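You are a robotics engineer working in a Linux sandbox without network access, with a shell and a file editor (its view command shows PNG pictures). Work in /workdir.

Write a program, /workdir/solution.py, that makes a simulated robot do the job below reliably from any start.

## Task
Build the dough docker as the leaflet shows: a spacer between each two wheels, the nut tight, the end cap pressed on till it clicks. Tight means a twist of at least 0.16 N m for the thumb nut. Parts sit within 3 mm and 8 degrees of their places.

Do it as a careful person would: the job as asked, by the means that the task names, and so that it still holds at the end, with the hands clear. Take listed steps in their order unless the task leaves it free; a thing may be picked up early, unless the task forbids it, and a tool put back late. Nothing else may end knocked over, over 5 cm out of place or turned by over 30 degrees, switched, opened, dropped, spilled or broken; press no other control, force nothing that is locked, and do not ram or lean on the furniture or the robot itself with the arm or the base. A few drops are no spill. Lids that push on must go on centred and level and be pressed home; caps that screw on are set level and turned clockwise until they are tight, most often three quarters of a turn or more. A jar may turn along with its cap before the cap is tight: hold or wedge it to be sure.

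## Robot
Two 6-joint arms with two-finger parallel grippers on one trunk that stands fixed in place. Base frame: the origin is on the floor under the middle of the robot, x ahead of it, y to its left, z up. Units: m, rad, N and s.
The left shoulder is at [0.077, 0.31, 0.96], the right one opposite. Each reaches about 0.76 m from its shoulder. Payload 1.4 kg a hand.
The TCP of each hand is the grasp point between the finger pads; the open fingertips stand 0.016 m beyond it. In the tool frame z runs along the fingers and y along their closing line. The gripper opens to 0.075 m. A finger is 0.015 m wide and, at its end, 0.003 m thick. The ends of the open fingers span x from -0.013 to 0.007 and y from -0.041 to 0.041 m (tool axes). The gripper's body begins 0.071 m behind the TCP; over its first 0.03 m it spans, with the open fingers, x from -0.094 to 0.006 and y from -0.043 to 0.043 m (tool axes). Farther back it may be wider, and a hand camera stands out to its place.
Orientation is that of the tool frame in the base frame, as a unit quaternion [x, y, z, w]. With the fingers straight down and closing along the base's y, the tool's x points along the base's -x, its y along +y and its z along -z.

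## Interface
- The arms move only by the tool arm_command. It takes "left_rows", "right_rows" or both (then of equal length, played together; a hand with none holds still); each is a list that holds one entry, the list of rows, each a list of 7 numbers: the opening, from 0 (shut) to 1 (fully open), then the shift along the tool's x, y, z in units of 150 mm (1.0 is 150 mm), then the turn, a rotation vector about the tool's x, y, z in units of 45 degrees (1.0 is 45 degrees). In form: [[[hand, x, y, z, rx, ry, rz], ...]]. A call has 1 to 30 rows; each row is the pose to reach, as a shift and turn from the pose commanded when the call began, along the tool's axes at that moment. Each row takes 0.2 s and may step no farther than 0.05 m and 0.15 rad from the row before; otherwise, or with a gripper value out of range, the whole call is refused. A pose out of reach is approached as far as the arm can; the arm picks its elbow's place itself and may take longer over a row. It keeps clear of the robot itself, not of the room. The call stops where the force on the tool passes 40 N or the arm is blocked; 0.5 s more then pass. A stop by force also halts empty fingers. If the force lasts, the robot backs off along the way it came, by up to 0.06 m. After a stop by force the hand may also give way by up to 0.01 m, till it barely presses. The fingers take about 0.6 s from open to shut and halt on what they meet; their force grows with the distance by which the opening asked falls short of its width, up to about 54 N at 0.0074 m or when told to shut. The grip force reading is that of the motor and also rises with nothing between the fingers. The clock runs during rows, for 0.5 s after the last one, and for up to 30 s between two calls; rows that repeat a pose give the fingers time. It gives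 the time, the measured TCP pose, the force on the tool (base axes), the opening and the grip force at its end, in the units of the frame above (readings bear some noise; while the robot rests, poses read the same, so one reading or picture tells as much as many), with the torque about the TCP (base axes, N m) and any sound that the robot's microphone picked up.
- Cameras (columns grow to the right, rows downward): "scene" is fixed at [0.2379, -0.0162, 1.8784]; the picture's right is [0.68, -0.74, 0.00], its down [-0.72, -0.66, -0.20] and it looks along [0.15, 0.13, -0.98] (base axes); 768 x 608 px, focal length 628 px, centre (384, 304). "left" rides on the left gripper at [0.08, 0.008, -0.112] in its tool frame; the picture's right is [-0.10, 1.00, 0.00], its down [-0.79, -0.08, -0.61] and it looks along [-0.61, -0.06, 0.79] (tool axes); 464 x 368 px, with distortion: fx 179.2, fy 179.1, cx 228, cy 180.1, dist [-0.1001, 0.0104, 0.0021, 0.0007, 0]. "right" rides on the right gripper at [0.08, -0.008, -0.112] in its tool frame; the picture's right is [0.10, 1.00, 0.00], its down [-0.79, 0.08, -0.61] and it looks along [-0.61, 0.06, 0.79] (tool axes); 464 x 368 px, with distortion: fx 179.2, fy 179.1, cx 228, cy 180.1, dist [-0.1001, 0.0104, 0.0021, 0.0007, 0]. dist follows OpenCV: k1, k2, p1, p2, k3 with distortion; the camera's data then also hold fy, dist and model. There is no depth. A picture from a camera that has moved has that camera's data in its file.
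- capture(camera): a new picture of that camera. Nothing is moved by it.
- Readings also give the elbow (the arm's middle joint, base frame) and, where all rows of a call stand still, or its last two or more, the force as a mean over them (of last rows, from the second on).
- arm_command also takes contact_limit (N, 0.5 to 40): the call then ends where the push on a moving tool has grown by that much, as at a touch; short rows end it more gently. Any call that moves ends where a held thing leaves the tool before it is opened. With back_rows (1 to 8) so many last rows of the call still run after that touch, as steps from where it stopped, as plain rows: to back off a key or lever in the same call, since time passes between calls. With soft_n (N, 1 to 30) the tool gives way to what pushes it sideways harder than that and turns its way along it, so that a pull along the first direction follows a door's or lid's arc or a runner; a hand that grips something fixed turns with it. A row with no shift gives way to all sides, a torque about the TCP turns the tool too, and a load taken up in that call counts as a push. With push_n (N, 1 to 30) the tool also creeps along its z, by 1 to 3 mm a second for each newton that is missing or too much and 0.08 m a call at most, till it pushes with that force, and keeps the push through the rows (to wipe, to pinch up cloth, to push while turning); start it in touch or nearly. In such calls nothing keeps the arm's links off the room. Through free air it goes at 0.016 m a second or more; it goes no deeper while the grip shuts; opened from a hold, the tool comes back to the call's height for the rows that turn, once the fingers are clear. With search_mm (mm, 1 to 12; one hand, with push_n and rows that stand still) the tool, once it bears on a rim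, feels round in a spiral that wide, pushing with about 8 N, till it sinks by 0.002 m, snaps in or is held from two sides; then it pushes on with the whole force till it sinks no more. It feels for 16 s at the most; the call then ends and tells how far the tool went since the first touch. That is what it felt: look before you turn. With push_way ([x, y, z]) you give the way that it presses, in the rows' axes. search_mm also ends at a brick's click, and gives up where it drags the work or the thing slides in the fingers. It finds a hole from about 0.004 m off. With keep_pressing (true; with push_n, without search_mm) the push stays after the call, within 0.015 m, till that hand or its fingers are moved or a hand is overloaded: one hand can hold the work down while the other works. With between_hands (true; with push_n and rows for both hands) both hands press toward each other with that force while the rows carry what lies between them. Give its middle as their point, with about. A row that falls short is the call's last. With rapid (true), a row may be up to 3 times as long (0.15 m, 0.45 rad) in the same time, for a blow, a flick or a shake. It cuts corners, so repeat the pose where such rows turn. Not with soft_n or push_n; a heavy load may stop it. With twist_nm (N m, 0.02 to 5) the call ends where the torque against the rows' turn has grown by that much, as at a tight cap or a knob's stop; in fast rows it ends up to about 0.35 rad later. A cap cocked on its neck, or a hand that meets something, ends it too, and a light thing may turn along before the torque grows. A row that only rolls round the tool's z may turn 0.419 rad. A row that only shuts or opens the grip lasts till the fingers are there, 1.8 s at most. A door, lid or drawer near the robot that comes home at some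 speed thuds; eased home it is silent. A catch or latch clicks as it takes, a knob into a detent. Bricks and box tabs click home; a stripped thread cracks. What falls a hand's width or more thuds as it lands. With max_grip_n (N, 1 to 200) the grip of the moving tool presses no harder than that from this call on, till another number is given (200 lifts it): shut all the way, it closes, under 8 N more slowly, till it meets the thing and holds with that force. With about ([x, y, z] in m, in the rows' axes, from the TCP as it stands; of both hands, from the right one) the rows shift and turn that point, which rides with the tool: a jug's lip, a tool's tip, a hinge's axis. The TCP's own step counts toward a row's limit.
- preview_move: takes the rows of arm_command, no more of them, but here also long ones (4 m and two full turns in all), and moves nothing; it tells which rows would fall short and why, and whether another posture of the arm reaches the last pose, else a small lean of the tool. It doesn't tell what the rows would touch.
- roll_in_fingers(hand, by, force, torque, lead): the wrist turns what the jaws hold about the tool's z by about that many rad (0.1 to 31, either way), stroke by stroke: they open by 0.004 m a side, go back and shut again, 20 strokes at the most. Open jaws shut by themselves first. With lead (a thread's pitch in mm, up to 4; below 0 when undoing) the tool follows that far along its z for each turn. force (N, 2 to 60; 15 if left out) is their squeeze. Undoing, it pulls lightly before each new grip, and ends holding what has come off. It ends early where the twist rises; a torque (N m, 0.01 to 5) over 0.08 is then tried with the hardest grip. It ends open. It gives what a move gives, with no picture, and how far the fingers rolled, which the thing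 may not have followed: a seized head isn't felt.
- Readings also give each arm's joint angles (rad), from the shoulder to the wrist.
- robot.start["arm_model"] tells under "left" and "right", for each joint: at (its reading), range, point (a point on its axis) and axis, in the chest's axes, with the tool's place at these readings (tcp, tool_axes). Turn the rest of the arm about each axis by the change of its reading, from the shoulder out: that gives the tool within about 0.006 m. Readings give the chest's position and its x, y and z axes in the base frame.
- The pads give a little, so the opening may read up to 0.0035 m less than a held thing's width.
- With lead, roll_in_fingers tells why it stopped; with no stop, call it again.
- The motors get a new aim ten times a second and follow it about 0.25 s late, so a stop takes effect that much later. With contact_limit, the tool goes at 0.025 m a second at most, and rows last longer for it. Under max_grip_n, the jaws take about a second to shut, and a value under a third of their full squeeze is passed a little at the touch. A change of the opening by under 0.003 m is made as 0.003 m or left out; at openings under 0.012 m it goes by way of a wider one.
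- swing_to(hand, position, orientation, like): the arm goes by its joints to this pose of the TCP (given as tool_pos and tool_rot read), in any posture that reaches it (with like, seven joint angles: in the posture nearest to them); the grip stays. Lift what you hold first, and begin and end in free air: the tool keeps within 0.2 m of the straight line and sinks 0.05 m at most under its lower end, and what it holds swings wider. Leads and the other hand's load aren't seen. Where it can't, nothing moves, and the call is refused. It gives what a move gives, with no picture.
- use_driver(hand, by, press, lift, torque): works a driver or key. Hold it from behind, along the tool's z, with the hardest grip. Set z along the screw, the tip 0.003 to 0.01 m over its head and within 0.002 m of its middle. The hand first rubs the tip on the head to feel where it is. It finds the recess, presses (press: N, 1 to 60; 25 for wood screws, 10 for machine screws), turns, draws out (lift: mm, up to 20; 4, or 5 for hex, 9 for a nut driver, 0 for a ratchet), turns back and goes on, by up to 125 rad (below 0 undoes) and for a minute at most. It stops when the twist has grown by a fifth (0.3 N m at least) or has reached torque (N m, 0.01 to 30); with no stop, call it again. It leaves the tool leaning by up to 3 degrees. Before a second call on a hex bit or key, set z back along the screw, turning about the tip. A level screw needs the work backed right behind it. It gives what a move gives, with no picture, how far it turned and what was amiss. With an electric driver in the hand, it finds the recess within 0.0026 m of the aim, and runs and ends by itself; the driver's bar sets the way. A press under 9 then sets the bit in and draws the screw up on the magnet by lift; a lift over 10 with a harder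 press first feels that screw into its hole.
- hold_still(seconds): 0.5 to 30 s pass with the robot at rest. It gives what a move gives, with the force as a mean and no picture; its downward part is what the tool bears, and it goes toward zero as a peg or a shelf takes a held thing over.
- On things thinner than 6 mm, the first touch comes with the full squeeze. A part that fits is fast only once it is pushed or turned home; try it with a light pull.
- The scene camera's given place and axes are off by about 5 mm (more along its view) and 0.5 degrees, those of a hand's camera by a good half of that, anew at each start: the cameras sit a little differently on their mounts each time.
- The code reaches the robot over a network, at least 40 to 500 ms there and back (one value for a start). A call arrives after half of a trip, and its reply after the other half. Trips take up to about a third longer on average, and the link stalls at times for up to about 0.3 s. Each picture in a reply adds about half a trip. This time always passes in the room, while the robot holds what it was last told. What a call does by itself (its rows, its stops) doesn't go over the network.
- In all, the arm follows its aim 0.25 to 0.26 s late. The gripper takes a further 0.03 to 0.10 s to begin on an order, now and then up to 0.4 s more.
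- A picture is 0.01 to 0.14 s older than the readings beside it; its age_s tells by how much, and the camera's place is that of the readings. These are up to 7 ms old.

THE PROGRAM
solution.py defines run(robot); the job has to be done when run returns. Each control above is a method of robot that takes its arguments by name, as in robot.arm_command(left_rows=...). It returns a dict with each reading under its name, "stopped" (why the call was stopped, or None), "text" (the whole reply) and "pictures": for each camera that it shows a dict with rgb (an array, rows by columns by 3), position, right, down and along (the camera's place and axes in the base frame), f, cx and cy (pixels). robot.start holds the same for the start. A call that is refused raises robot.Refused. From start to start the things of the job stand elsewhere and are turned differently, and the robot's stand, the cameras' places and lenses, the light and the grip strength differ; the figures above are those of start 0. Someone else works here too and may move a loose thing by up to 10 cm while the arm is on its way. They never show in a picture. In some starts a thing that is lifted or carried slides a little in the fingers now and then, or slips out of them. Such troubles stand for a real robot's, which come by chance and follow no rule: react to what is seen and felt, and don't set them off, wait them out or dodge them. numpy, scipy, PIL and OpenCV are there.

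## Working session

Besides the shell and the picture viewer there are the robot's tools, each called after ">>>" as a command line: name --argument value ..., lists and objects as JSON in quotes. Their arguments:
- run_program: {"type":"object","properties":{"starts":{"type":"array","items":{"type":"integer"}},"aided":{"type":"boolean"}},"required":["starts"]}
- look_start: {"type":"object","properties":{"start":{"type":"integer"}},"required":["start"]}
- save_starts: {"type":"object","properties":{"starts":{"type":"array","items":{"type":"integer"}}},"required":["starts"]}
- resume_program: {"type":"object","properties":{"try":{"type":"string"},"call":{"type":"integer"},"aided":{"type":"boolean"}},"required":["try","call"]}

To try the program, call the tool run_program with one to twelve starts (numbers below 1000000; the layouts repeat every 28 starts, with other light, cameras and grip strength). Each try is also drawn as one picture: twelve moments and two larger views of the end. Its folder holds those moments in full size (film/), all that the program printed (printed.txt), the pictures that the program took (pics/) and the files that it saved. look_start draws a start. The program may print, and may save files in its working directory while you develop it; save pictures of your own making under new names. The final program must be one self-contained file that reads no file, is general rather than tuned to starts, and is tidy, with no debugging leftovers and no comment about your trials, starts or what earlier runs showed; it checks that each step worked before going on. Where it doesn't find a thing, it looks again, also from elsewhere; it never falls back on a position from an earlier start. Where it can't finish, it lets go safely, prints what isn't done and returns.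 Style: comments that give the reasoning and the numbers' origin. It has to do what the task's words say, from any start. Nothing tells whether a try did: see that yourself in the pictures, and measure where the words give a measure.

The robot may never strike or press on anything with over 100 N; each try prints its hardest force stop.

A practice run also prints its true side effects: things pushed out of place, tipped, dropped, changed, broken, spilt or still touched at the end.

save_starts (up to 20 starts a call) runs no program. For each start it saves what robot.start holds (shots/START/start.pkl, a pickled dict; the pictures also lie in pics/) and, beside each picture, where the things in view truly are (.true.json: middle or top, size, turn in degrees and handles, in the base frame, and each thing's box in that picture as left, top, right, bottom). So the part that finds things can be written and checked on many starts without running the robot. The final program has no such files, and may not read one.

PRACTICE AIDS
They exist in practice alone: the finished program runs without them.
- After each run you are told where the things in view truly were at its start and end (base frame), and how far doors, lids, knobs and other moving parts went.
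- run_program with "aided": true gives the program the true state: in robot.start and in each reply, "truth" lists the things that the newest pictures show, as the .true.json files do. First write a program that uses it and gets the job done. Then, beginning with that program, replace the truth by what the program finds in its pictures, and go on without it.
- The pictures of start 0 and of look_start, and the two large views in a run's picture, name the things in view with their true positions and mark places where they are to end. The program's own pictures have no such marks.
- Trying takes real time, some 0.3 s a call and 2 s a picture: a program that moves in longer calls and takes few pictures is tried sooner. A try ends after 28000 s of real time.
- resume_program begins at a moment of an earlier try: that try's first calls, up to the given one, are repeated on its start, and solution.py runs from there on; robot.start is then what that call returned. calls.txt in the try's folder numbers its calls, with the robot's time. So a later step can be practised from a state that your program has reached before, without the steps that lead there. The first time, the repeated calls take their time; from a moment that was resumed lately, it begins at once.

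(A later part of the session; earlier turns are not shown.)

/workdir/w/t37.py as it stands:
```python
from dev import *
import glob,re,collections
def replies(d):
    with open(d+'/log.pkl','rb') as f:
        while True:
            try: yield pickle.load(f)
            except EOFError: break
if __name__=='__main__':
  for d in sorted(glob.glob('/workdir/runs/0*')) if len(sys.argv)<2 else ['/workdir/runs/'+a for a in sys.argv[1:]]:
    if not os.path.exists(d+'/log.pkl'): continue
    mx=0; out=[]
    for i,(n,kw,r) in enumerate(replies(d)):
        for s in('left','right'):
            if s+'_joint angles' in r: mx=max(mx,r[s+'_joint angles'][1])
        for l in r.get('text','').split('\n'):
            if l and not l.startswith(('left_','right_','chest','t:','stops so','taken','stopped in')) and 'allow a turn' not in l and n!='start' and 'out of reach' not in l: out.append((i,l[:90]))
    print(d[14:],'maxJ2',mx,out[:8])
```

```bash
cd /workdir/w; sed -n 271,520p src/g_job.py; cat dev.py mk.sh cond.py
```

```text
        R = rot(UP * (yaw - heading_of(R))) @ R
        middle = self.bench.axle(z + SIZE[arm.held.kind][1] / 2) + rot(UP * yaw) @ [*offset, 0]
        return pose(middle - R @ held[:3, 3], R)

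    def hover(self, arm, yaw, offset, arrived):
        """Bring the held part to rest just over the tip. Gives how far aside it is still, or None if it is lost."""
        for _ in range(3):
            if not arrived:
                arm.move(*arm.run_in(self.over_axle(arm, yaw, TIP + HOVER, offset)), stride=0.01)
            if not self.holds(arm):
                return None
            self.bench.look(arm)
            arm.learn(sideways=0.7)
            miss = arm.miss(self.over_axle(arm, yaw, TIP + HOVER, offset))
            log('hover', arm.miss() * 1000, 'off', miss * 1000, 'axle', self.bench.axle(0)[:2] * 1000)
            if abs(miss[0]) < 0.0018 and abs(miss[1]) < 0.0008 and miss[2] > 0.002 - HOVER:
                break
            arrived = False
        return miss[1]

    def thread_on(self, arm, yaw, doubt):
        """Set the held part down on the tip until it sinks on. Gives the offset where it did, or None.

        The arm is so soft that a part which misses presses with under 5 N and shows as a hand that stays high.
        """
        search, arrived = Search(self.tip_offset[arm], doubt * np.array([0.001, 0.0006])), False
        for _ in range(2):
            if not arrived and self.holds(arm):
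                arrived = self.travel(arm, *arm.run_in(self.over_axle(arm, yaw, TIP + HOVER, search.best())))
        for _ in range(10 if arrived else 0):
            offset = search.best()
            aside = self.hover(arm, yaw, offset, arrived)
            if aside is None:
                break
            arm.move(self.over_axle(arm, yaw, TIP - PECK, offset), stride=0.003)
            log('peck', offset * 1000, arm.miss() * 1000)
            self.bench.unsettle()
            arm.on_axle, arrived = arm.miss()[2] < PECK - 0.004 and self.holds(arm), False
            search.tried(offset + [0, 0.7 * aside], arm.on_axle)
            if arm.on_axle:
                self.tip_offset[arm] += 0.6 * (search.mean() - self.tip_offset[arm])
                return search.mean()
            arm.move(shifted(arm.goal, UP * (PECK + HOVER + 0.004)), stride=0.01)
            if not self.holds(arm):
                break
        return None

    def slide_down(self, arm, yaw, offset):
        """Lower a part that is on the axle as far as the hand can."""
        bench, kind = self.bench, arm.held.kind
        # The tip may come up between the fingers as far as their roots; the part slides down the rest by itself.
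        low = max(RESTS.get(kind, bench.stack_top() + 0.003), TIP - 0.054 / -arm.goal[2, 2] - SIZE[kind][1] / 2)
        # The shaft is a little thicker than the thread. A part that is held off centre catches on that step, though
        # it slips over it once it is free. Where it would then slide a long way, it is first tried a little aside.
        step = max(low, THREAD - 0.007)
        asides = [(0, 0), (-0.001, 0), (0.001, 0), (0, 0.001), (0, -0.001)]
        for i, aside in enumerate(asides if THREAD - bench.stack_top() > 0.11 else asides[:1]):
            lift = [self.over_axle(arm, yaw, THREAD + 0.007, offset + aside)] if i else []
            arm.move(*lift, self.over_axle(arm, yaw, step, offset + aside), stride=0.005)
            log('step', arm.miss() * 1000)
            if not self.holds(arm):
                break
            if arm.miss()[2] < 0.0045:
                if low < step:
                    arm.move(self.over_axle(arm, yaw, low, offset + aside), stride=0.008)
                    log('low', arm.miss() * 1000)
                break

    def let_go(self, arm, kind):
        """Open the hand at the axle and raise it over the tip."""
        arm.grip(2 * SIZE[kind][0] + 0.012)
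        log('! let go', arm.sounds) if arm.sounds else None
        arm.held = None
        arm.move(shifted(arm.goal, UP * (TIP + 0.035 - arm.goal[2, 3])), stride=0.02)
        arm.on_axle = False

    def sweep(self, arm):
        """Stroke down the axle with a finger on each side of it, to free a part that hangs on the way."""
        pitch, low = np.radians(35), max(self.bench.stack_top() + 0.004, TIP - 0.05)
        yaw = self.planner.at_axle(arm, pitch, low)
        if yaw is not None:
            arm.opening = 0.014
            self.travel(arm, *arm.run_in(self.planner.round_axle(yaw, pitch, TIP + HOVER)))
            arm.move(self.planner.round_axle(yaw, pitch, low), stride=0.005)
            self.let_go(arm, 'bush')

    def has_arrived(self, arm):
        """Whether the part that was let go is in its place. It has been felt on the axle, so no picture need tell."""
        bench, kind = self.bench, self.bench.stacked[-1]
        verdicts = [bench.top_is_there(bench.look(arm), arm)]
        for swing in (0, 30, -30):
            if verdicts[-1]:
                return True
            log('! verdicts', verdicts)
            if verdicts == [False, False] or verdicts == [None, False, False]:
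                if self.look_round(kind, ORDER[len(bench.stacked):].count(kind) + 1):
                    return False
                self.sweep(arm)
            view = self.peer(arm, self.short_of(arm, bench.axle(0), 0.03, TIP + 0.025), swing, 15)
            verdicts.append(None if view is None else bench.top_is_there(view, arm))
        if verdicts[-2:] == [False, False]:
            raise Unfinished(f'a {kind} is neither on the stack nor on the table')
        return True

    def press_home(self, arm):
        """Push the cap on till it clicks; tells whether it did.

        The arm gives about 5 mm to a newton, and would slide forwards and tilt as it is sent down. That would tip the
        loose frame, so each step also takes out what the hand has strayed by.
        """
        start, relaxed, clicked = arm.tool(), shifted(arm.commanded, UP * 0.004), False
        for _ in range(20):
            shift, tilt = (arm.tool() - start)[:3, 3], rotvec(arm.tool()[:3, :3] @ start[:3, :3].T)
            if clicked or arm.force[2] > 25 or np.linalg.norm(shift[:2]) > 0.005 or shift[2] < -0.009:
                break
            command = pose(arm.commanded[:3, 3] - [*shift[:2], 0.005], rot(-tilt) @ arm.commanded[:3, :3])
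            stopped = arm.play(steps(arm.commanded, command, 0.003))
            clicked = 'snap' in arm.sounds or 'click' in arm.sounds
            log('press', shift * 1000, arm.force, arm.sounds)
            if stopped:
                break
        arm.play(steps(arm.commanded, relaxed, 0.015))
        return clicked

    def add(self, kind):
        """Put the next part on the stack."""
        bench = self.bench
        for attempt in range(6):
            arm, yaw = self.take(kind)
            offset = self.thread_on(arm, yaw, 1 + 0.4 * attempt)
            if offset is not None and kind == 'cap' and not self.press_home(arm):
                arm.move(shifted(arm.goal, UP * 0.03), stride=0.005)
                arm.on_axle, offset = False, None
            if offset is None:
                if self.holds(arm):
                    self.put_back(arm)
                else:
                    self.look_round(kind, ORDER[len(bench.stacked):].count(kind))
                continue
            if kind != 'cap':
                self.slide_down(arm, yaw, offset)
            self.let_go(arm, kind)
            bench.stack(kind)
            if self.has_arrived(arm):
                return
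            bench.unstack()
        raise Unfinished(f'a {kind} would not go on the axle')

    # Tightening the nut

    def tighten(self):
        """Turn the nut down its thread, stroke by stroke, until it has stopped two strokes running."""
        bench, (radius, height) = self.bench, SIZE['nut']
        arm, pitch, yaws = self.planner.stroke(self.arms)
        if len(yaws) < 5:
            raise Unfinished('no hand can swing round the nut')
        log('stroke', arm.side, np.degrees(pitch), len(yaws), 't', arm.reply['t'])

        def around(yaw, over=0.001):
            return self.planner.round_axle(yaw, pitch, bench.stack_top() - height + over)

        def look_from(yaw):
            arm.opening = ready_width('nut')
            self.travel(arm, *arm.run_in(around(yaw, 0.025)))
            return bench.look(arm)

        stops = 0
        for _ in range(int(10 * 2 * np.pi / (yaws[0] - yaws[-1]))):  # the thread has six turns to go
            if arm.on_axle:
                arm.play([arm.command(around(yaw)) for yaw in yaws[-2::-1]])
                arm.goal = around(yaws[0])
            else:
                look_from(yaws[0])
                arm.learn()
                arm.move(around(yaws[0]), stride=0.005)
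            arm.on_axle, start = True, arm.miss()
            log('back', start * 1000)
            if np.abs(start).max() > 0.0025:
                arm.learn(sideways=0.7)
            arm.grip(0, max_grip_n=NUT_GRIP)
            gripped = abs(arm.width + 0.0015 - 2 * radius) < 0.0025
            stopped = gripped and arm.play([arm.command(around(yaw)) for yaw in yaws[1:]], twist_nm=TWIST)
            turned = (yaws[0] - arm.yaw() + 1) % (2 * np.pi) - 1
            log('turn %.0f' % np.degrees(turned), 'w %.1f' % (arm.width * 1000), arm.miss(around(arm.yaw())) * 1000, arm.torque, stopped, arm.sounds)
            bench.tops[-1] = max(SEAT + height, bench.stack_top() - LEAD * turned / (2 * np.pi))
            if gripped and not stopped:
                stops = 0
                arm.grip(ready_width('nut'))
                continue
            # A tight nut stops the next stroke within a few degrees; a chance rise of the joints' friction does not.
            if stopped and 'torque' in stopped:
                stops = stops + 1 if turned < 0.6 else 1
            arm.goal = arm.tool()
            self.let_go(arm, 'nut')
            bench.unsettle()
            if stops == 2:
                break
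        else:
            raise Unfinished('the nut did not become tight')
        bench.tops[-1] = SEAT + height
        seen = [bench.top_is_there(look_from(yaw), arm) for yaw in (yaws[len(yaws) // 6], yaws[len(yaws) * 2 // 3])]
        log('seen', seen)
        if seen == [False, False]:
            raise Unfinished('the nut binds before it is down on the stack')

    # The whole of it

    def build(self):
        self.survey()
        for kind in ORDER:
            self.add(kind)
            if kind == 'nut':
                self.tighten()

    def clear_away(self):
        """Let go of what is still held, where it can't fall, and take the hands out of the way."""
        arm = self.busy
        if arm:
            if self.holds(arm) and not arm.on_axle:
                self.put_back(arm)
            elif arm.on_axle:
                arm.goal = arm.tool()
                self.let_go(arm, arm.held.kind if arm.held else 'nut')
            self.park(arm)


def run(robot):
    job = Job(robot)
    try:
        job.build()
        print('The dough docker is built.')
    except (Unfinished, robot.Refused) as trouble:
        print(f'Not finished: {trouble}. Not yet on the axle:', ', '.join(ORDER[len(job.bench.stacked):]) or 'nothing')
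    job.clear_away()


def log(*a):
    print(*a)
import sys; sys.path.insert(0,'/workdir/w')
import pickle, time, json
import sol
from sol import *
from lib import Log, load
from vis import sheet, truth
np.set_printoptions(precision=2,suppress=True,linewidth=200)
def report(b,start=None):
    x=b.fit.x; sd=np.sqrt(np.diag(b.fit.cov))
    for a in b.arms.values():
        e=x[a.errors.index]
        print(a.side,'off',np.degrees(e[:6]),'sag',np.degrees(e[6:12]),'dir',np.degrees(e[12:18]),'bt',e[18:21]*1000,'br',np.degrees(e[21:24]),'mt',e[24:27]*1000,'mr',np.degrees(e[27:30]))
    print('parts',{k:sum(p.kind==k for p in b.parts) for k in SIZE},'unknowns',len(x))
    if b.jig is not None: print('jig',b.jig[:2,3]*1000,np.degrees(rotvec(b.jig[:3,:3])[2]),[None if m is None else apply(inv(b.jig),x[m])*1000 for m in b.screws])
    if start is not None:
        T=truth(start); d=[min((t[1]-p.place for t in T if t[0]==p.kind),key=np.linalg.norm) for p in b.parts if p.kind!='cap']
        d=np.array(d)*1000; print('truth-est mean',d.mean(0),'sd',d.std(0))
def resid(b,shot):
    if not shot.seen: return '-'
    m,px,W=zip(*shot.seen); uv,_,_=b.fit.predict(shot,m); r=np.linalg.norm(px-uv,axis=1)
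    return 'n %d med %.2f max %.2f shake %.1f'%(len(r),np.median(r),r.max(),np.linalg.norm(shot.shake))
class Fake:
    def __init__(s,start): s.start=start
import os
class Rob(Log):
    def __init__(s,robot,n=0): Log.__init__(s,robot); s.n=n
    def __getattr__(s,n):
        g=Log.__getattr__(s,n)
        def f(**kw):
            s.n+=1; r=g(**kw)
            return r
        return f
def startno(): return int(os.getcwd().split('start')[-1].split('_')[0])
def attach(j,r):
    j.bench.robot=r
    for a in j.bench.arms.values(): a.robot=r
def save(j,tag,extra=None):
    r=j.bench.robot; attach(j,None)
    pickle.dump((j,r.n,extra),open('/workdir/w/ck/%s_%s.pkl'%(os.path.basename(os.getcwd()),tag),'wb'))
    attach(j,r); print('CK',tag,'call',r.n)
def restore(robot,name):
    j,n,extra=pickle.load(open('/workdir/w/ck/%s.pkl'%name,'rb')); attach(j,Rob(robot,n))
    return j,extra
def heading(a,p): d=p[:2]-a.base; return np.arctan2(d[1],d[0])
rad=np.radians
def st(a,lab,T=None):
    print(lab,'w %.1f'%(a.width*1000),'F',a.force,'M',a.torque,'g',a.reply[a.side+'_finger_force'],'' if T is None else (a.tool()-T)[:3,3]*1000,a.reply['stopped'] or '',[l for l in a.reply['text'].split('\n') if not l.startswith(('left','right','chest','t:'))])
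def crops(run,idx,box=(150,90,310,220),S=3,n=4):
    L=load('/workdir/runs/'+run); pics=[p for n_,kw,r in L[1:] for p in r['pictures'].values()]
    sheet([cv2.resize(pics[i]['rgb'][box[1]:box[3],box[0]:box[2],::-1],None,fx=S,fy=S,interpolation=cv2.INTER_CUBIC) for i in (idx if idx else range(len(pics)))],n)
def replay(run,ck):
    """views of a run with their fitted poses: list of (call, View, shot)"""
    j,n,_=pickle.load(open('/workdir/w/ck/%s.pkl'%ck,'rb')); b=j.bench
    out=[]
    for i,(nm,kw,r) in enumerate(load('/workdir/runs/'+run)):
        for c,p in r['pictures'].items():
            if nm=='start' or c=='scene': continue
            T=camera_pose(p); s=[s for s in b.fit.shots if s.posture is not None and np.allclose(s.read,T,atol=1e-7)]
            if s: out.append((i,c,p,s[0]))
    return j,out
class Replay:
    """feeds a run's logged replies back, whatever is asked"""
    def __init__(s,run,after=0):
        s.L=load('/workdir/runs/'+run); s.start=s.L[0][2]; s.i=after; s.n=after; s.Refused=ZeroDivisionError
    def __getattr__(s,name):
        def f(**kw):
            s.i+=1; s.n+=1
            if s.i>=len(s.L): raise EOFError
            n,k,r=s.L[s.i]
            assert n==name,(s.i,n,name)
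            return r
        return f
def draw(v,solids,box=(170,110,300,200),S=6,lines=(),label=''):
    im=cv2.resize(v.rgb[box[1]:box[3],box[0]:box[2],::-1],None,fx=S,fy=S,interpolation=cv2.INTER_CUBIC)
    f=lambda P:np.round(((v.px(P)-box[:2]+0.5)*S-0.5)*16).astype('i4')
    for s in solids: cv2.polylines(im,[cv2.convexHull(f(s))],True,(0,255,0),1,cv2.LINE_AA,4)
    for s in lines: cv2.polylines(im,[f(s)],False,(0,0,255),1,cv2.LINE_AA,4)
    cv2.putText(im,label,(3,14),0,0.5,(0,0,255),1)
    return im
def plot(x,ys,label='',W=300,H=130,ylim=None,grid=()):
    im=np.full((H,W,3),255,'u1'); lo,hi=ylim or (min(map(np.min,ys)),max(map(np.max,ys)))
    fx=lambda v:(np.asarray(v)-x[0])/(x[-1]-x[0])*(W-1)
    for g in grid: cv2.line(im,(int(fx(g)),0),(int(fx(g)),H),(210,210,210))
    for y,c in zip(ys,[(255,0,0),(0,0,255),(0,150,0),(0,0,0)]):
        cv2.polylines(im,[np.c_[fx(x),(H-3)*(hi-y)/(hi-lo+1e-9)].astype('i4')],False,c,1,cv2.LINE_AA)
    cv2.putText(im,label,(3,12),0,0.4,(0,0,0),1); cv2.rectangle(im,(0,0),(W-1,H-1),0); return im
def upgrade(j):
    if not hasattr(j,'tip_offset'):
        j.tip_offset={a:np.array([-0.0015,0]) for a in j.arms}; j.held_aside={a:[] for a in j.arms}
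    return j
def snap(j,a,name):
    p=j.bench.robot.capture(camera=a.side)['pictures'][a.side]; return p
class DJob(Job):
    """the real job, with checkpoints"""
    def add(s,kind):
        Job.add(s,kind); save(s,'s%d'%len(s.bench.stacked))
    def survey(s):
        Job.survey(s); save(s,"s0"); print("parts",[len(s.bench.loose(k)) for k in SIZE])
    def tighten(s):
        Job.tighten(s); s.tight=True; save(s,'tight')
def carry_on(j,robot,upto=17):
    try:
        if j.bench.jig is None: j.survey()
        while len(j.bench.stacked)<upto:
            if len(j.bench.stacked)==16 and not getattr(j,'tight',0): j.tighten()
            j.add(ORDER[len(j.bench.stacked)])
        print('BUILT',len(j.bench.stacked))
    except (Unfinished,robot.Refused) as e: print('! NOT FINISHED',repr(e))
    j.clear_away()
def calls(run,items,box=(150,90,310,220),S=3,n=4):
    """crops of the first hand picture at or after each call number"""
    L=load('/workdir/runs/'+run); out=[]
    for c in items:
        while not [k for k in L[c][2]['pictures'] if k!='scene']: c+=1
        p=list(L[c][2]['pictures'].values())[0]['rgb']
        im=cv2.resize(p[box[1]:box[3],box[0]:box[2],::-1],None,fx=S,fy=S,interpolation=cv2.INTER_CUBIC); cv2.putText(im,'%s %d'%(run[4:],c),(3,14),0,0.5,(0,0,255),1); out.append(im)
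    return out
def tofile():
    import builtins
    f=open('log.txt','w')
    def lg(*a): builtins.print(*a,file=f,flush=True)
    sol.log=lg; globals()['print']=lg
#!/bin/bash
cat /workdir/w/src/[a-z]_*.py > /workdir/w/sol.py
import sys,re,os
for run in sys.argv[1:]:
    out=''
    for l in open(f'/workdir/runs/{run}/'+('log.txt' if os.path.exists(f'/workdir/runs/{run}/log.txt') else 'printed.txt')):
        n=re.findall(r'-?\d+\.?\d*(?:e-?\d+)?',l)
        if l.startswith('---'): w=l.split(); out+='\n%s %s p%.0f t%.0f'%(w[1],w[2][0],float(n[4]),float(n[-1]))
        elif l.startswith('grasp off'): out+=' g(%.0f %.0f %.0f)'%tuple(map(float,n[:3]))
        elif l.startswith('held px'):
            if max(abs(float(n[0])),abs(float(n[1])))>2: out+=' px(%.0f %.0f %.2f)'%tuple(map(float,n[:3]))
        elif l.startswith('held unseen'): out+='?'
        elif l.startswith('deeper'): out+=' d'
        elif l.startswith('hover'): out+='.'
        elif l.startswith('peck'): out+='[%g,%g|%.0f]'%(float(n[0]),float(n[1]),float(n[4]))
        elif l.startswith(('step','low')): out+=' %s%.0f'%(l[0],float(n[2]))
        elif l.startswith('   top'): top=n[0]
        elif l.startswith('   face'): top=n[0]+'/'+n[1]
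        elif l.startswith('turn'): out+=' '+n[0]+('!' if 'stopped' in l else '')
        elif l.startswith('press'): out+=' p'+('SNAP%s'%n[5] if 'snap' in l else '')
        elif l.startswith(('lost','bad','travel','!','stroke','seen','BUILT','Not','The d','Trace','short','drag','parts')) or 'Error' in l: out+=' <'+l.strip()[:110]+'>'
        elif l.startswith('CK'): out+=' v%s #%s'%(globals().get('top',''),l.split()[-1])
    print('=====',run,out)
```

```bash
cd /workdir/w; python cond.py 025_start2 025_start5 025_start7; ls ../runs/025_start2; tail -40 ../runs/025_start2/log.txt | cut -c1-220
```

```text
===== 025_start2  v #30 <parts [2, 7, 6, 1, 1]>
bush r p35 t51 g(1 -0 1)...[-2.4,0|8]...[-1.8,0|9]...[-1.4,0.2|8]...[-1.2,-0.2|9].[-1,0.2|8].[-0.6,0.2|8].[-4.6,0|8]..[-0.2,0.2|0] s8 s7 s8 s6 s8 <! let go thud> <! verdicts [False]> <! verdicts [False, False]>
bush r p35 t140 <! gone>
bush l p40 t33 g(-0 0 0)?.[-2.4,0|2] s19 s1 l0 <! verdicts [False]> <! verdicts [False, False]>
bush r p40 t151 d g(2 1 1)...[-1.4,0.4|8]..[-0.4,0.4|7]...[0.2,0.2|-2] s-0 l2 <! verdicts [False]> <! verdicts [False, False]>
bush l p40 t183 <! direct match 0.65> <! struck off> <! no plan bush [array([0.48, 0.09, 0.74])]>
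bush l p40 t278 <! direct match 0.71> g(-2 2 -0)?.[-2.8,0.2|-1] s-1 l6 <! verdicts [False]> <! verdicts [False, False]>
bush l p47 t307 g(-1 -1 0)?..[-3.4,0|0] s1 l-1 <! verdicts [False]> <! verdicts [False, False]> <! verdicts [False, False, False]> <! NOT FINISHED Unfinished('a bush is neither on the stack nor on the table')>
===== 025_start5  v0.60 #30 <parts [2, 7, 6, 1, 1]>
bush r p35 t48 g(2 -1 1)..[-2.4,0|-0] s2 l-0 v0.87 #46
wheel r p35 t71 g(1 0 0).[-2.8,0|1] s2 l-0 v1.00/0.00 #60
spacer r p35 t92 g(1 -2 0)..[-3.2,0|1] s3 l2 v0.99 #76
wheel l p35 t31 <bad width 0.0544>
wheel l p35 t131 g(4 -1 1) px(3 3 0.88).[-2.4,0|8]..[-2,0|8]...[-1.6,0|9].[-1.2,0|8].[-0.8,0|8].[-0.4,0.2|8]..[-4.6,0|8].[-0.2,0.4|8]...[-4.2,-0.2|8].[0.2,-0.2|8]
wheel l p35 t214 g(1 1 2) px(2 0 0.85).[-2.4,0|8].[-1.8,0.2|8].[-1.2,0.2|3] s6 v1.00/0.02 #168
spacer r p35 t120 <! gone>
spacer r p35 t254 g(-0 0 0).[-3.6,0|0] s3 l1 v0.99 #185
wheel r p35 t275 g(2 2 0)?.[-3.8,0|3] s7 v1.00/0.01 #200
spacer r p35 t295 g(0 -0 -0).[-4.2,0|8].[-3.6,0|8].[-3.2,0|8]..[-2.8,0|8].[-2.4,0.2|0] s-0 l1 v0.98 #232
wheel r p35 t337 <! direct match 0.86> <! direct match 0.00> g(2 1 0).[-3.4,0|4] s7 v1.00/0.00 #247
spacer r p35 t360 g(0 -1 -0).[-3.8,0|8].[-3.2,0|8].[-2.8,0.2|1] s5 v0.98 #268
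wheel l p35 t250 g(2 -1 2) px(3 1 0.79)..[-2.2,0.2|4] s8 v1.00/0.00 #284
spacer r p35 t391 g(2 0 0).[-3.4,0.2|1] s-0 l1 v0.98 #301
wheel l p35 t420 g(2 2 1)?..[-2.4,0.2|8].[-2,0.2|8].[-1.4,0.2|8].[-1,0.4|8]..[-0.8,0.4|8].[-0.4,0.4|8]..[-4.6,0.2|8].[0,0.4|8]..[-4.2,-0.2|8].[0.2,0.6|8]
wheel l p35 t526 g(2 1 2) px(2 1 0.85).[-2.4,0.2|1] s2 l2 v1.00/0.00 #375
spacer r p35 t448 g(-1 1 1)..[-3.8,0.2|3] s2 l2 v0.98 #394
wheel l p35 t554 g(4 1 2)?.[-2.8,0.2|8].[-2.4,0.4|8].[-1.8,0.2|8].[-1.4,0.2|8].[-1,0.2|8]..[-5,0.4|8]..[-0.8,0.2|8]..[-0.4,0.2|8]..[-4.6,0.4|7]..[-4,1.4|5]
wheel r p25 t582 g(3 0 2)?...[-4.2,0.2|8].[-3.4,0.2|8].[-2.8,0.2|9].[-2.4,0.4|1] s6 v1.00/0.00 #488
bush r p40 t710 g(0 -0 1)..[-3.4,0.4|4] s6 v0.82 #503
nut r p35 t733 d g(1 -0 1).[-3.8,0.4|4] s3 v0.89 #517 <stroke right 40.0 19 t 751.2> 144 144 144 144 144 144 144 144 144 144 144 144 144 144 134! 11! <seen [True, True]> v0.87 #595
cap r p35 t952 g(0 -1 0).[-4.2,0.4|0] p p p p p p pSNAP9.4 v0.94 #615 <BUILT 17>
===== 025_start7  v0.94 #30 <parts [2, 7, 6, 1, 1]>
bush r p35 t60 g(-0 -0 1)...[-2.4,0|1] s6 s1 l1 v0.92 #49
wheel l p35 t38 g(1 -1 2) px(1 3 0.96)..[-2.4,0|7].[-1.8,0|8]..[-1.4,-0.2|8]..[-1,0|2] s2 l6 v1.00/0.00 #82
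spacer r p35 t98 d g(4 -1 0)...[-2.8,0|6]..[-2.4,-0.2|5] s7 s7 s7 s4 l4 v0.99 #111
wheel l p35 t157 g(1 2 0) px(2 0 0.89).[-2,0|5].[-1.4,0|1] s7 v1.00/0.02 #131
spacer r p35 t210 g(1 -0 0).[-2.8,0|-0] s7 v0.98 #145
wheel l p35 t248 g(4 -1 2)?..[-1.8,0.2|8].[-1.4,0|9].[-1,0|9]..[-0.6,0.2|9]..[-0.2,0.2|4] s7 v1.00/0.02 #181
spacer r p35 t276 g(0 -0 0).[-3.2,0|0] s2 l1 v0.98 #196
wheel l p35 t340 g(3 -1 3)?.[-1.2,0.4|9].[-0.6,0.2|9]..[-0.2,0.2|9].[0.2,0.2|9].[0.6,0.4|9].[0.8,0.4|8].[-3.2,0|9].[1.2,0.6|9].[-2.6,-0.6|9].[1.6,0.2|9]
wheel l p35 t459 g(4 -0 2)?..[-1.2,0.4|9]..[-0.4,0.2|8].[0.2,0.4|9]...[0.6,0.6|9].[1,0.2|9]..[-3.4,0|9].[1.4,0|9]..[-2.8,-0.2|9].[-2.8,1.4|0] s6 v1.00/0.02 #307
spacer r p35 t371 g(-0 0 1)..[-3.6,0|2] s4 l3 v0.98 #324
wheel l p35 t556 g(2 -0 2).[-2.6,1|3] s6 v1.00/0.02 #338
spacer r p35 t590 g(-0 -0 1).[-3.8,0|1] s6 v0.99 #352
wheel l p35 t620 g(-0 -1 1)..[-3,1|-0] s1 l4 v1.00/0.03 #369
spacer r p35 t648 g(1 1 1)...[-4.2,0|7].[-3.8,-0.2|9]..[-3.2,-0.2|-0] s7 v0.99 #397
wheel l p35 t685 g(1 -2 2)?.[-3.2,1|4] s2 l4 v1.00/0.02 #412
bush r p44 t735 g(-0 0 0).[-4,-0.2|2] s6 v0.87 #426
nut r p35 t791 g(-0 1 1).[-4.2,-0.2|2] s5 v0.91 #439 <stroke right 40.0 15 t 812.1> 112 112 112 112 112 112 112 112 112 112 112 112 112 112 112 112 112 112 112 35! 11! <seen [True, True]> v0.88 #537
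cap r p35 t1064 g(0 -1 1)...[-4.6,-0.2|1] p p p p p p pSNAP8.3 v0.95 #561 <BUILT 17>
calls.txt
film
film.png
log.pkl
log.txt
pics
printed.txt
solution.py
   rod -0.95 of 1.30
   rod -4.58 of 1.55
   top bush 0.72
! verdicts [False]
   top bush 0.71
   rod -0.11 of 0.46
   top bush 0.71
! verdicts [False, False]
--- bush left [0.53 0.12 0.74] [-57.23  47.   -28.07] t 306.9
   rod 0.39 of 0.71
over [0.94 0.48 0.63]
down [-1.86  0.25 -0.54]
grasp off [-0.6  -1.02  0.02] width 17.1
held unseen 0.5389494986382628
held [ 2.8   0.   13.05]
   rod -0.29 of 0.47
hover [-0.1  -0.8  -0.06] off [-0.04 -0.97 -0.06] axle [474.87  78.96]
   rod 0.70 of 0.43
hover [-0.72 -0.35 -0.14] off [-0.79  0.01 -0.14] axle [474.76  78.61]
peck [-3.4  0. ] [-0.88 -0.5   0.29]
step [-0.34 -0.86  0.64]
low [ 0.79 -0.86 -1.15]
   top bush 0.72
   rod -0.25 of 0.82
   rod 2.43 of 1.38
   top bush 0.72
! verdicts [False]
   top bush 0.61
   rod 0.35 of 0.46
   top bush 0.61
! verdicts [False, False]
   top bush 0.60
   rod 1.26 of 0.52
   top bush 0.63
   top bush 0.63
! verdicts [False, False, False]
   top bush 0.59
   rod 0.91 of 0.47
   top bush 0.60
! NOT FINISHED Unfinished('a bush is neither on the stack nor on the table')
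```

```bash
cd /workdir/w; python cond.py 025_start3 025_start6 025_start9 025_start16 025_start8 025_start10 025_start12 | grep -E '=====|<' | cut -c1-400; python t37.py $(ls ../runs | grep ^025) | cut -c1-250 | head -60
```

```text
===== 025_start3  v #17 <parts [2, 6, 6, 1, 1]>
spacer l p10 t334 <! direct match 0.35> g(1 -0 -0)?.[-6.2,-0.2|8]..[-5.6,-0.2|8]..[-5.2,-0.2|8]...[-4.8,-0.2|8].[-4.4,-0.2|8].[-4,-0.2|8]..[-8,0.2|8].[-3.8,0|8]...[-7.2,0.8|8]..[-7.8,-1|8]
spacer l p44 t432 g(0 1 0).[-6.2,-0.2|8].[-5.4,-0.2|1] s1 l1 v0.99 #290 <! no plan wheel [array([0.15, 0.44, 0.74])]> <drag wheel [0.15 0.44 0.74] left [116.55 -94.82  -6.39] [0.   0.07 0.  ]> <! direct match 0.95> <drag down [-4.55 -1.32 -1.47] [1.5 1.  4.8]> <drag end [-17.44  -3.36  -1.49] [ 0.4 -2.5  2.4]>
wheel l p25 t484 <! direct match 0.00> <! struck off> <! no plan wheel []>
wheel l p20 t495 <! direct match 0.00> <! struck off> <! no plan wheel []>
wheel l p20 t506 <! direct match 0.00> <! struck off> <! no plan wheel []> <drag wheel [0.15 0.5  0.74] left [ -13.95 -166.3    24.16] [0.03 0.02 0.  ]> <! direct match 0.93> <! direct match 0.92> <drag down [ 0.42 -0.16 -1.71] [-0.4  1.6  6.8]> <drag end [-13.4    4.09  -1.5 ] [-0.9 -2.   1.6]>
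wheel l p20 t533 <! direct match 0.00> <! struck off> <! no plan wheel []>
nut l p44 t599 g(-2 2 0).[-6.4,0|3] s2 v0.89 #369 <stroke left 29.999999999999996 22 t 620.0> 168 168 168 168 168 168 168 168 168 168 168 168 136! 13! <seen [True, True]> v0.90 #439
cap l p35 t819 g(-1 1 0).[-6.8,0.2|3] p p p p pSNAP8.6 v0.96 #457 <BUILT 17>
===== 025_start6  v0.96 #30 <parts [2, 7, 6, 1, 1]>
wheel l p35 t383 <bad width 0.0416>
wheel l p40 t423 g(3 0 1)?..[-5.6,-0.2|-0] s-0 l-0 v1.00/0.03 #257 <! no plan bush [array([0.72, 0.01, 0.74])]> <drag bush [0.72 0.01 0.74] right [ 37.86 119.55  50.83] [-0.03 -0.02  0.  ]> <! direct match 0.95> <drag down [ 3.69 -0.45 -0.2 ] [-5.5 -2.8  3.7]> <drag end [5.54 4.27 1.1 ] [ 6.5  2.5 -1.6]>
bush r p50 t508 <! direct match 0.95> g(4 0 0)?.[-3.6,0.2|1] s6 v0.88 #280
nut r p35 t532 g(0 -1 1)..[-3.8,0|7].[-3.2,0.2|5].[-2.8,0|0] s4 v0.91 #303 <stroke left 29.999999999999996 19 t 488.4> 144 144 144 144 144 144 144 144 144 144 144 144 144 144 143 6! 3! <seen [True, True]> v0.90 #386
cap r p35 t575 g(-0 1 1)...[-3.6,0.2|0] p p p p p p p p p pSNAP9.2 v0.93 #414 <BUILT 17>
===== 025_start9  v0.93 #30 <parts [2, 7, 6, 1, 1]>
bush l p30 t30 g(0 1 -1)..[-2.4,0|1] s6 s6 s6 s1 l1 <! let go thud> v0.91 #52
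nut r p52 t56 <! direct match 0.95> <! direct match 0.98> g(2 2 1)...[-2.4,0|-0] s0 <! verdicts [False]> v0.89 #315 <stroke left 29.999999999999996 21 t 453.4> 160 160 160 160 160 160 160 160 160 160 160 160 160 78! 7! <seen [True, True]> v0.90 #390
cap r p44 t490 g(1 0 0)..[-2.8,-0.2|1] p p p p p p p p p p p p pSNAP8.8 v0.93 #419 <BUILT 17>
===== 025_start16  v0.93 #30 <parts [2, 7, 6, 1, 1]>
spacer r p35 t59 g(5 0 1)?..[-2.4,0|8].[-2,0|8].[-1.4,0|8]..[-1.2,0.2|8].[-0.8,0|8].[-0.4,-0.2|8]..[-4.6,-0.2|3] s6 s6 s7 s6 s6 <! let go thud> v0.99 #125
nut r p40 t594 g(2 -1 -1) px(2 0 0.84)..[-3.8,0|8].[-3.2,0|8].[-2.8,0.2|2] s3 v0.89 #351 <stroke left 29.999999999999996 19 t 565.4> 144 144 144 144 144 144 144 144 144 144 144 144 144 144 135! 12! <seen [True, True]> v0.88 #430
cap r p52 t637 <! direct match 0.87> <! direct match 0.88> g(1 0 1)...[-3.6,0.2|0] p p p p p p p p p p pSNAP8.7 v0.89 #463 <BUILT 17>
===== 025_start8  v0.89 #30 <parts [2, 7, 6, 1, 1]>
wheel l p35 t234 <! gone>
bush r p47 t447 <! direct match 0.95> g(-0 2 -1).[-3,0.2|1] s7 v0.88 #303
nut r p40 t500 g(0 1 -0).[-3.4,0.2|4] s2 v0.91 #316 <stroke right 40.0 17 t 517.6> 128 128 128 128 128 128 128 128 127 127 128 128 128 128 128 128 108! 6! <seen [True, True]> v0.89 #402
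cap r p35 t724 g(0 -0 -1).[-3.8,0.4|1] p p p p p p pSNAP7.5 v0.93 #422 <BUILT 17>
===== 025_start10  v0.93 #30 <parts [2, 7, 6, 1, 1]>
bush l p35 t37 g(0 -1 0).[-2.4,0|4] s6 s5 s6 s6 s6 <! let go thud> v0.92 #49
wheel r p35 t62 <bad width 0.0544>
spacer r p47 t474 <! direct match 0.93> g(-0 1 0)..[-3.8,0|9].[-3.2,0|-0] s7 v0.99 #316
nut r p44 t581 g(0 1 1).[-3.8,0|2] s1 v0.91 #369 <stroke left 40.0 18 t 645.4> 136 136 136 136 136 136 136 136 136 136 136 136 136 136 136 114! 14! <seen [True, True]> v0.91 #452
cap r p40 t674 d g(2 -0 1)..[-4.2,0.2|1] p p p p p p p pSNAP9.6 v0.91 #479 <BUILT 17>
===== 025_start12  v0.91 #30 <parts [2, 7, 6, 1, 1]>
spacer r p35 t65 g(2 -0 1)...[-2.4,0|4] s7 s5 s7 s7 s7 <! let go thud> v0.99 #96
spacer r p50 t440 <! direct match 0.94> d g(1 1 0).[-4.4,0.4|2] s0 l1 v0.99 #261
spacer r p44 t505 <! direct match 0.96> <! direct match 0.96> g(1 0 0).[-4.8,0.4|3] s6 v0.98 #292
nut r p35 t569 g(0 -2 1).[-5,0.4|1] s3 v0.91 #338 <stroke left 40.0 19 t 630.6> 144 144 144 144 144 144 144 144 144 144 144 144 144 144 142! 4! <seen [True, True]> v0.91 #417
cap r p35 t661 d g(1 -1 2)..[-5.4,0.4|3] p p p p p p p pSNAP7.2 v0.94 #442 <BUILT 17>
025_start10 maxJ2 1.295 [(47, 'heard: thud'), (475, 'heard: snap')]
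025_start12 maxJ2 1.199 [(94, 'heard: thud'), (438, 'heard: snap')]
025_start16 maxJ2 1.461 [(123, 'heard: thud'), (459, 'heard: snap')]
025_start2 maxJ2 1.227 [(91, 'heard: thud')]
025_start3 maxJ2 0.963 [(453, 'heard: snap')]
025_start5 maxJ2 1.189 [(611, 'heard: snap')]
025_start6 maxJ2 1.443 [(410, 'heard: snap')]
025_start7 maxJ2 1.223 [(557, 'heard: snap')]
025_start8 maxJ2 1.038 [(418, 'heard: snap')]
025_start9 maxJ2 1.342 [(50, 'heard: thud'), (415, 'heard: snap')]
```

View /workdir/runs/025_start2/film.png

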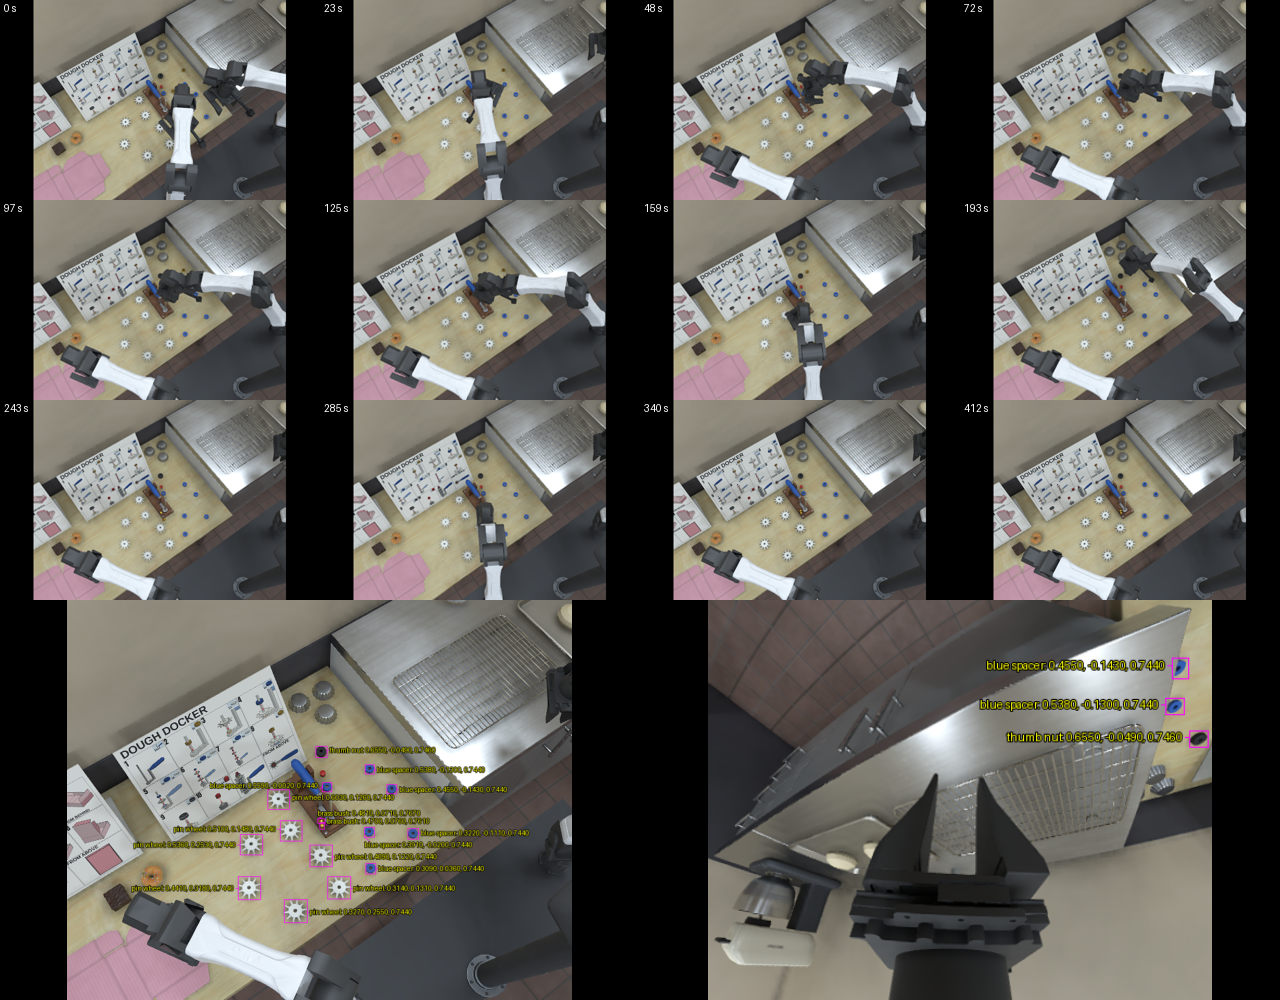

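```bash
cd /workdir/w; cat ../runs/025_start2/printed.txt | cut -c1-250 | tail -40; grep -v rod ../runs/025_start2/log.txt | cut -c1-160 | sed -n 1,200p | grep -vE '^(hover|over|down|held)' | head -120
```

```text
CK s0 call 30
parts [2, 7, 6, 1, 1]
--- bush right [ 0.54 -0.05  0.74] [27.97 35.   41.97] t 50.9
grasp off [ 0.79 -0.19  0.66] width 17.5
peck [-2.4  0. ] [ 5.47 -0.82  8.48]
peck [-1.8  0. ] [ 4.99 -0.54  8.9 ]
peck [-1.4  0.2] [5.51 0.61 8.08]
peck [-1.2 -0.2] [ 4.93 -0.69  8.63]
peck [-1.   0.2] [ 4.79 -0.46  8.29]
peck [-0.6  0.2] [6.65 0.58 8.34]
peck [-4.6  0. ] [6.07 0.53 8.36]
peck [-0.2  0.2] [2.49 0.53 0.1 ]
step [9.54 0.3  8.04]
step [11.53 -0.78  6.74]
step [ 8.31 -1.11  7.99]
step [10.76 -1.3   6.14]
step [ 9.3  -0.1   7.51]
! let go thud
   top bush 0.00
   top bush 0.00
! verdicts [False]
   top bush 0.00
   top bush 0.00
! verdicts [False, False]
--- bush right [ 0.61 -0.17  0.74] [ 1.29 35.   42.12] t 139.6
! gone
--- bush left [0.45 0.13 0.74] [  0.31  40.   -29.87] t 32.9
grasp off [-0.49  0.47  0.32] width 17.5
peck [-2.4  0. ] [-0.81  0.12  1.86]
step [ 2.67 -2.56 19.19]
step [ 0.44 -2.9   1.12]
low [-0.93 -2.77  0.5 ]
   top bush 0.00
   top bush 0.00
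! verdicts [False]
   top bush 0.00
   top bush 0.00
! verdicts [False, False]
--- bush right [ 0.66 -0.09  0.74] [19.74 40.   42.15] t 150.7
deeper [2.04 1.3  1.27]
grasp off [2.09 0.58 1.13] width 16.4
peck [-1.4  0.4] [ 4.41 -0.44  7.86]
peck [-0.4  0.4] [6.44 0.02 7.49]
peck [0.2 0.2] [-0.09 -1.33 -1.85]
step [ 1.29 -1.88 -0.19]
low [ 0.86 -2.18  1.84]
   top bush 0.00
   top bush 0.00
! verdicts [False]
   top bush 0.00
   top bush 0.00
! verdicts [False, False]
--- bush left [0.43 0.09 0.74] [-29.67  40.   -28.25] t 183.3
! direct match 0.65
! struck off
! no plan bush [array([0.48, 0.09, 0.74])]
--- bush left [0.43 0.09 0.74] [-29.93  40.   -28.25] t 278.3
! direct match 0.71
grasp off [-1.63  1.93 -0.44] width 16.8
peck [-2.8  0.2] [-0.55 -1.6  -0.9 ]
step [-0.22 -1.37 -0.76]
low [2.81 0.05 6.31]
   top bush 0.67
   top bush 0.72
! verdicts [False]
   top bush 0.71
   top bush 0.71
! verdicts [False, False]
--- bush left [0.53 0.12 0.74] [-57.23  47.   -28.07] t 306.9
grasp off [-0.6  -1.02  0.02] width 17.1
peck [-3.4  0. ] [-0.88 -0.5   0.29]
step [-0.34 -0.86  0.64]
low [ 0.79 -0.86 -1.15]
   top bush 0.72
   top bush 0.72
! verdicts [False]
   top bush 0.61
   top bush 0.61
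! verdicts [False, False]
   top bush 0.60
   top bush 0.63
   top bush 0.63
! verdicts [False, False, False]
   top bush 0.59
   top bush 0.60
! NOT FINISHED Unfinished('a bush is neither on the stack nor on the table')
```

```bash
cd /workdir/w; awk '{print}' ../runs/025_start2/calls.txt | cut -c1-110 | sed -n 28,135p
```

```text
28 48.5 s capture
29 50.9 s arm_command
30 50.9 s capture
31 54.3 s arm_command
32 54.4 s capture
33 56.7 s arm_command
34 58.2 s arm_command
35 58.3 s capture
36 59.9 s arm_command
37 64.2 s arm_command
38 64.2 s capture
39 66.5 s arm_command
40 66.5 s capture
41 68.8 s arm_command
42 68.9 s capture
43 71.3 s arm_command
44 72.2 s arm_command
45 74.1 s arm_command
46 74.2 s capture
47 76.5 s arm_command
48 76.6 s capture
49 78.8 s arm_command
50 78.8 s capture
51 80.8 s arm_command
52 81.7 s arm_command
53 83.6 s arm_command
54 83.6 s capture
55 85.8 s arm_command
56 85.9 s capture
57 88.1 s arm_command
58 88.1 s capture
59 90.3 s arm_command
60 91.3 s arm_command
61 93.1 s arm_command
62 93.2 s capture
63 95.3 s arm_command
64 95.4 s capture
65 97.4 s arm_command
66 97.5 s capture
67 99.2 s arm_command
68 100.2 s arm_command
69 102.1 s arm_command
70 102.1 s capture
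71 104.2 s arm_command
72 105.2 s arm_command
73 107.0 s arm_command
74 107.1 s capture
75 109.4 s arm_command
76 110.4 s arm_command
77 112.2 s arm_command
78 112.3 s capture
79 114.3 s arm_command
80 115.3 s arm_command
81 117.2 s arm_command
82 117.3 s capture
83 119.3 s arm_command
84 119.4 s capture
85 121.5 s arm_command
86 123.1 s arm_command
87 124.9 s arm_command
88 126.7 s arm_command
89 128.5 s arm_command
90 130.3 s arm_command
91 131.3 s arm_command
92 132.5 s arm_command
93 132.6 s capture
94 134.4 s arm_command
95 134.5 s capture
96 139.6 s arm_command
97 139.6 s capture
98 145.5 s arm_command
99 145.6 s capture
100 150.7 s arm_command
101 155.4 s arm_command
102 155.4 s capture
103 157.1 s arm_command
104 157.2 s capture
105 159.1 s arm_command
106 160.7 s arm_command
107 160.8 s capture
108 162.4 s arm_command
109 166.3 s arm_command
110 166.4 s capture
111 168.7 s arm_command
112 170.3 s arm_command
113 172.1 s arm_command
114 173.9 s arm_command
115 174.9 s arm_command
116 176.8 s arm_command
117 176.8 s capture
118 179.1 s arm_command
119 179.1 s capture
120 183.3 s arm_command
121 183.4 s capture
122 189.8 s arm_command
123 189.9 s capture
124 191.8 s arm_command
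125 191.8 s capture
126 193.4 s arm_command
127 193.5 s capture
128 194.9 s arm_command
129 196.3 s arm_command
130 197.9 s arm_command
131 198.0 s capture
132 199.6 s arm_command
133 204.3 s arm_command
134 204.4 s capture
135 206.8 s arm_command
```

```bash
cd /workdir/w; sed -n 1,140p ../runs/025_start2/log.txt | cut -c1-150
```

```text
   rod -0.97 of 3.02
   rod -0.69 of 3.07
   rod -1.91 of 0.76
   rod -0.72 of 0.54
   rod 9.36 of 0.75
   rod -0.29 of 1.09
CK s0 call 30
parts [2, 7, 6, 1, 1]
--- bush right [ 0.54 -0.05  0.74] [27.97 35.   41.97] t 50.9
   rod -0.11 of 0.73
over [0.59 0.4  6.34]
down [-0.22  0.37  0.87]
grasp off [ 0.79 -0.19  0.66] width 17.5
held px [1.09 0.39] score 0.95
held [ 2.66  0.85 13.24]
   rod 0.15 of 0.48
hover [-0.23  0.74  1.27] off [-0.15  0.83  1.27] axle [459.96  59.59]
   rod 0.20 of 0.43
hover [-1.95  0.47 -2.62] off [-1.91  0.57 -2.62] axle [459.99  59.48]
   rod -0.13 of 0.42
hover [0.63 0.4  3.04] off [0.62 0.33 3.04] axle [459.96  59.54]
peck [-2.4  0. ] [ 5.47 -0.82  8.48]
   rod -0.34 of 0.81
   rod 7.02 of 1.25
hover [ 0.95 -0.65  2.6 ] off [ 0.96 -0.94  2.6 ] axle [459.75  59.75]
   rod -0.49 of 1.10
hover [ 0.33  1.77 -0.2 ] off [ 0.35  1.32 -0.2 ] axle [459.44  60.07]
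   rod 0.28 of 0.46
hover [-0.8  -0.96 -1.68] off [-0.85 -0.8  -1.68] axle [459.59  59.99]
peck [-1.8  0. ] [ 4.99 -0.54  8.9 ]
   rod 0.35 of 0.82
   rod 11.60 of 1.78
hover [-0.4  -1.13  1.97] off [-0.45 -0.83  1.97] axle [459.82  59.8 ]
   rod -0.15 of 1.10
hover [-1.33 -0.67 -0.69] off [-1.33 -0.81 -0.69] axle [459.72  59.9 ]
   rod -0.07 of 0.46
hover [2.31 1.57 2.09] off [2.29 1.52 2.09] axle [459.7   59.94]
peck [-1.4  0.2] [5.51 0.61 8.08]
   rod 0.42 of 0.82
hover [-1.05 -1.6  -1.19] off [-1.13 -1.24 -1.19] axle [460.01  59.73]
   rod -0.24 of 0.46
hover [0.79 1.76 0.58] off [0.7  1.62 0.58] axle [459.98  59.89]
   rod -0.14 of 0.43
hover [-1.02 -0.89 -5.04] off [-0.99 -0.96 -5.04] axle [459.91  59.93]
peck [-1.2 -0.2] [ 4.93 -0.69  8.63]
   rod 0.05 of 0.82
hover [-0.68 -0.65 -0.65] off [-0.68 -0.61 -0.65] axle [459.94  59.9 ]
peck [-1.   0.2] [ 4.79 -0.46  8.29]
   rod -0.07 of 0.84
hover [ 1.31 -0.3   4.13] off [ 1.31 -0.36  4.13] axle [459.89  59.94]
peck [-0.6  0.2] [6.65 0.58 8.34]
   rod 0.02 of 0.84
hover [ 0.55 -0.31 -2.91] off [ 0.55 -0.29 -2.91] axle [459.91  59.92]
peck [-4.6  0. ] [6.07 0.53 8.36]
   rod 0.05 of 0.84
   rod 9.95 of 2.62
hover [-0.74 -0.    4.16] off [-9.87 -0.55  4.16] axle [466.33  66.44]
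   rod 0.24 of 0.46
hover [0.   0.64 0.72] off [-0.01  0.77  0.72] axle [466.43  66.35]
peck [-0.2  0.2] [2.49 0.53 0.1 ]
step [9.54 0.3  8.04]
step [11.53 -0.78  6.74]
step [ 8.31 -1.11  7.99]
step [10.76 -1.3   6.14]
step [ 9.3  -0.1   7.51]
! let go thud
   top bush 0.00
   rod -0.86 of 0.82
   top bush 0.00
! verdicts [False]
   top bush 0.00
   rod -0.16 of 0.46
   top bush 0.00
! verdicts [False, False]
--- bush right [ 0.61 -0.17  0.74] [ 1.29 35.   42.12] t 139.6
! gone
--- bush left [0.45 0.13 0.74] [  0.31  40.   -29.87] t 32.9
   rod 1.14 of 1.09
over [ 2.5  -1.89  2.91]
   rod -0.18 of 0.58
over [-0.32  0.41  2.55]
down [-2.15  0.9  -0.2 ]
grasp off [-0.49  0.47  0.32] width 17.5
held unseen 0.5577698133709768
held [ 2.23  0.   13.59]
   rod -0.24 of 0.47
   rod -4.34 of 0.97
hover [0.3  0.91 3.95] off [0.25 0.77 3.95] axle [465.3   66.34]
peck [-2.4  0. ] [-0.81  0.12  1.86]
step [ 2.67 -2.56 19.19]
step [ 0.44 -2.9   1.12]
low [-0.93 -2.77  0.5 ]
   top bush 0.00
   top bush 0.00
! verdicts [False]
   top bush 0.00
   rod -1.73 of 1.31
   top bush 0.00
! verdicts [False, False]
--- bush right [ 0.66 -0.09  0.74] [19.74 40.   42.15] t 150.7
over [-3.33 -2.88 -4.27]
over [ 3.42 -0.76  3.98]
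over [-1.93  0.86 -5.93]
down [0.45 1.28 4.59]
deeper [2.04 1.3  1.27]
grasp off [2.09 0.58 1.13] width 16.4
held px [ 1.34 -0.65] score 0.94
held [ 5.12  0.9  12.76]
   rod 2.17 of 1.34
hover [ 1.72  0.27 -5.42] off [ 1.17  2.3  -5.42] axle [467.94  66.57]
   rod -0.05 of 0.46
hover [-1.07  1.37 -0.42] off [-1.07  1.34 -0.42] axle [467.92  66.59]
   rod 0.08 of 0.43
   rod 9.48 of 1.02
hover [-0.49  0.11  1.34] off [-0.5   0.14  1.34] axle [467.95  66.56]
peck [-1.4  0.4] [ 4.41 -0.44  7.86]
   rod -0.27 of 1.29
   rod 11.16 of 1.59
hover [-0.47 -2.09  1.43] off [-0.45 -2.35  1.43] axle [467.76  66.74]
   rod 0.10 of 1.10
   rod 12.96 of 1.88
hover [0.71 0.32 2.8 ] off [0.71 0.41 2.8 ] axle [467.82  66.68]
peck [-0.4  0.4] [6.44 0.02 7.49]
   rod 0.15 of 1.31
   rod 7.82 of 2.27
hover [-0.46  0.91 -1.58] off [-7.    0.66 -1.58] axle [472.52  71.23]
   rod 0.27 of 0.46
   rod 9.54 of 1.23
hover [0.82 1.42 1.09] off [0.81 1.57 1.09] axle [472.63  71.13]
   rod -0.04 of 1.09
   rod 9.32 of 1.61
hover [ 0.44 -1.98  0.2 ] off [ 0.44 -2.01  0.2 ] axle [472.61  71.16]
peck [0.2 0.2] [-0.09 -1.33 -1.85]
step [ 1.29 -1.88 -0.19]
low [ 0.86 -2.18  1.84]
   top bush 0.00
   rod -0.22 of 1.31
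   rod 11.00 of 2.02
   top bush 0.00
! verdicts [False]
```

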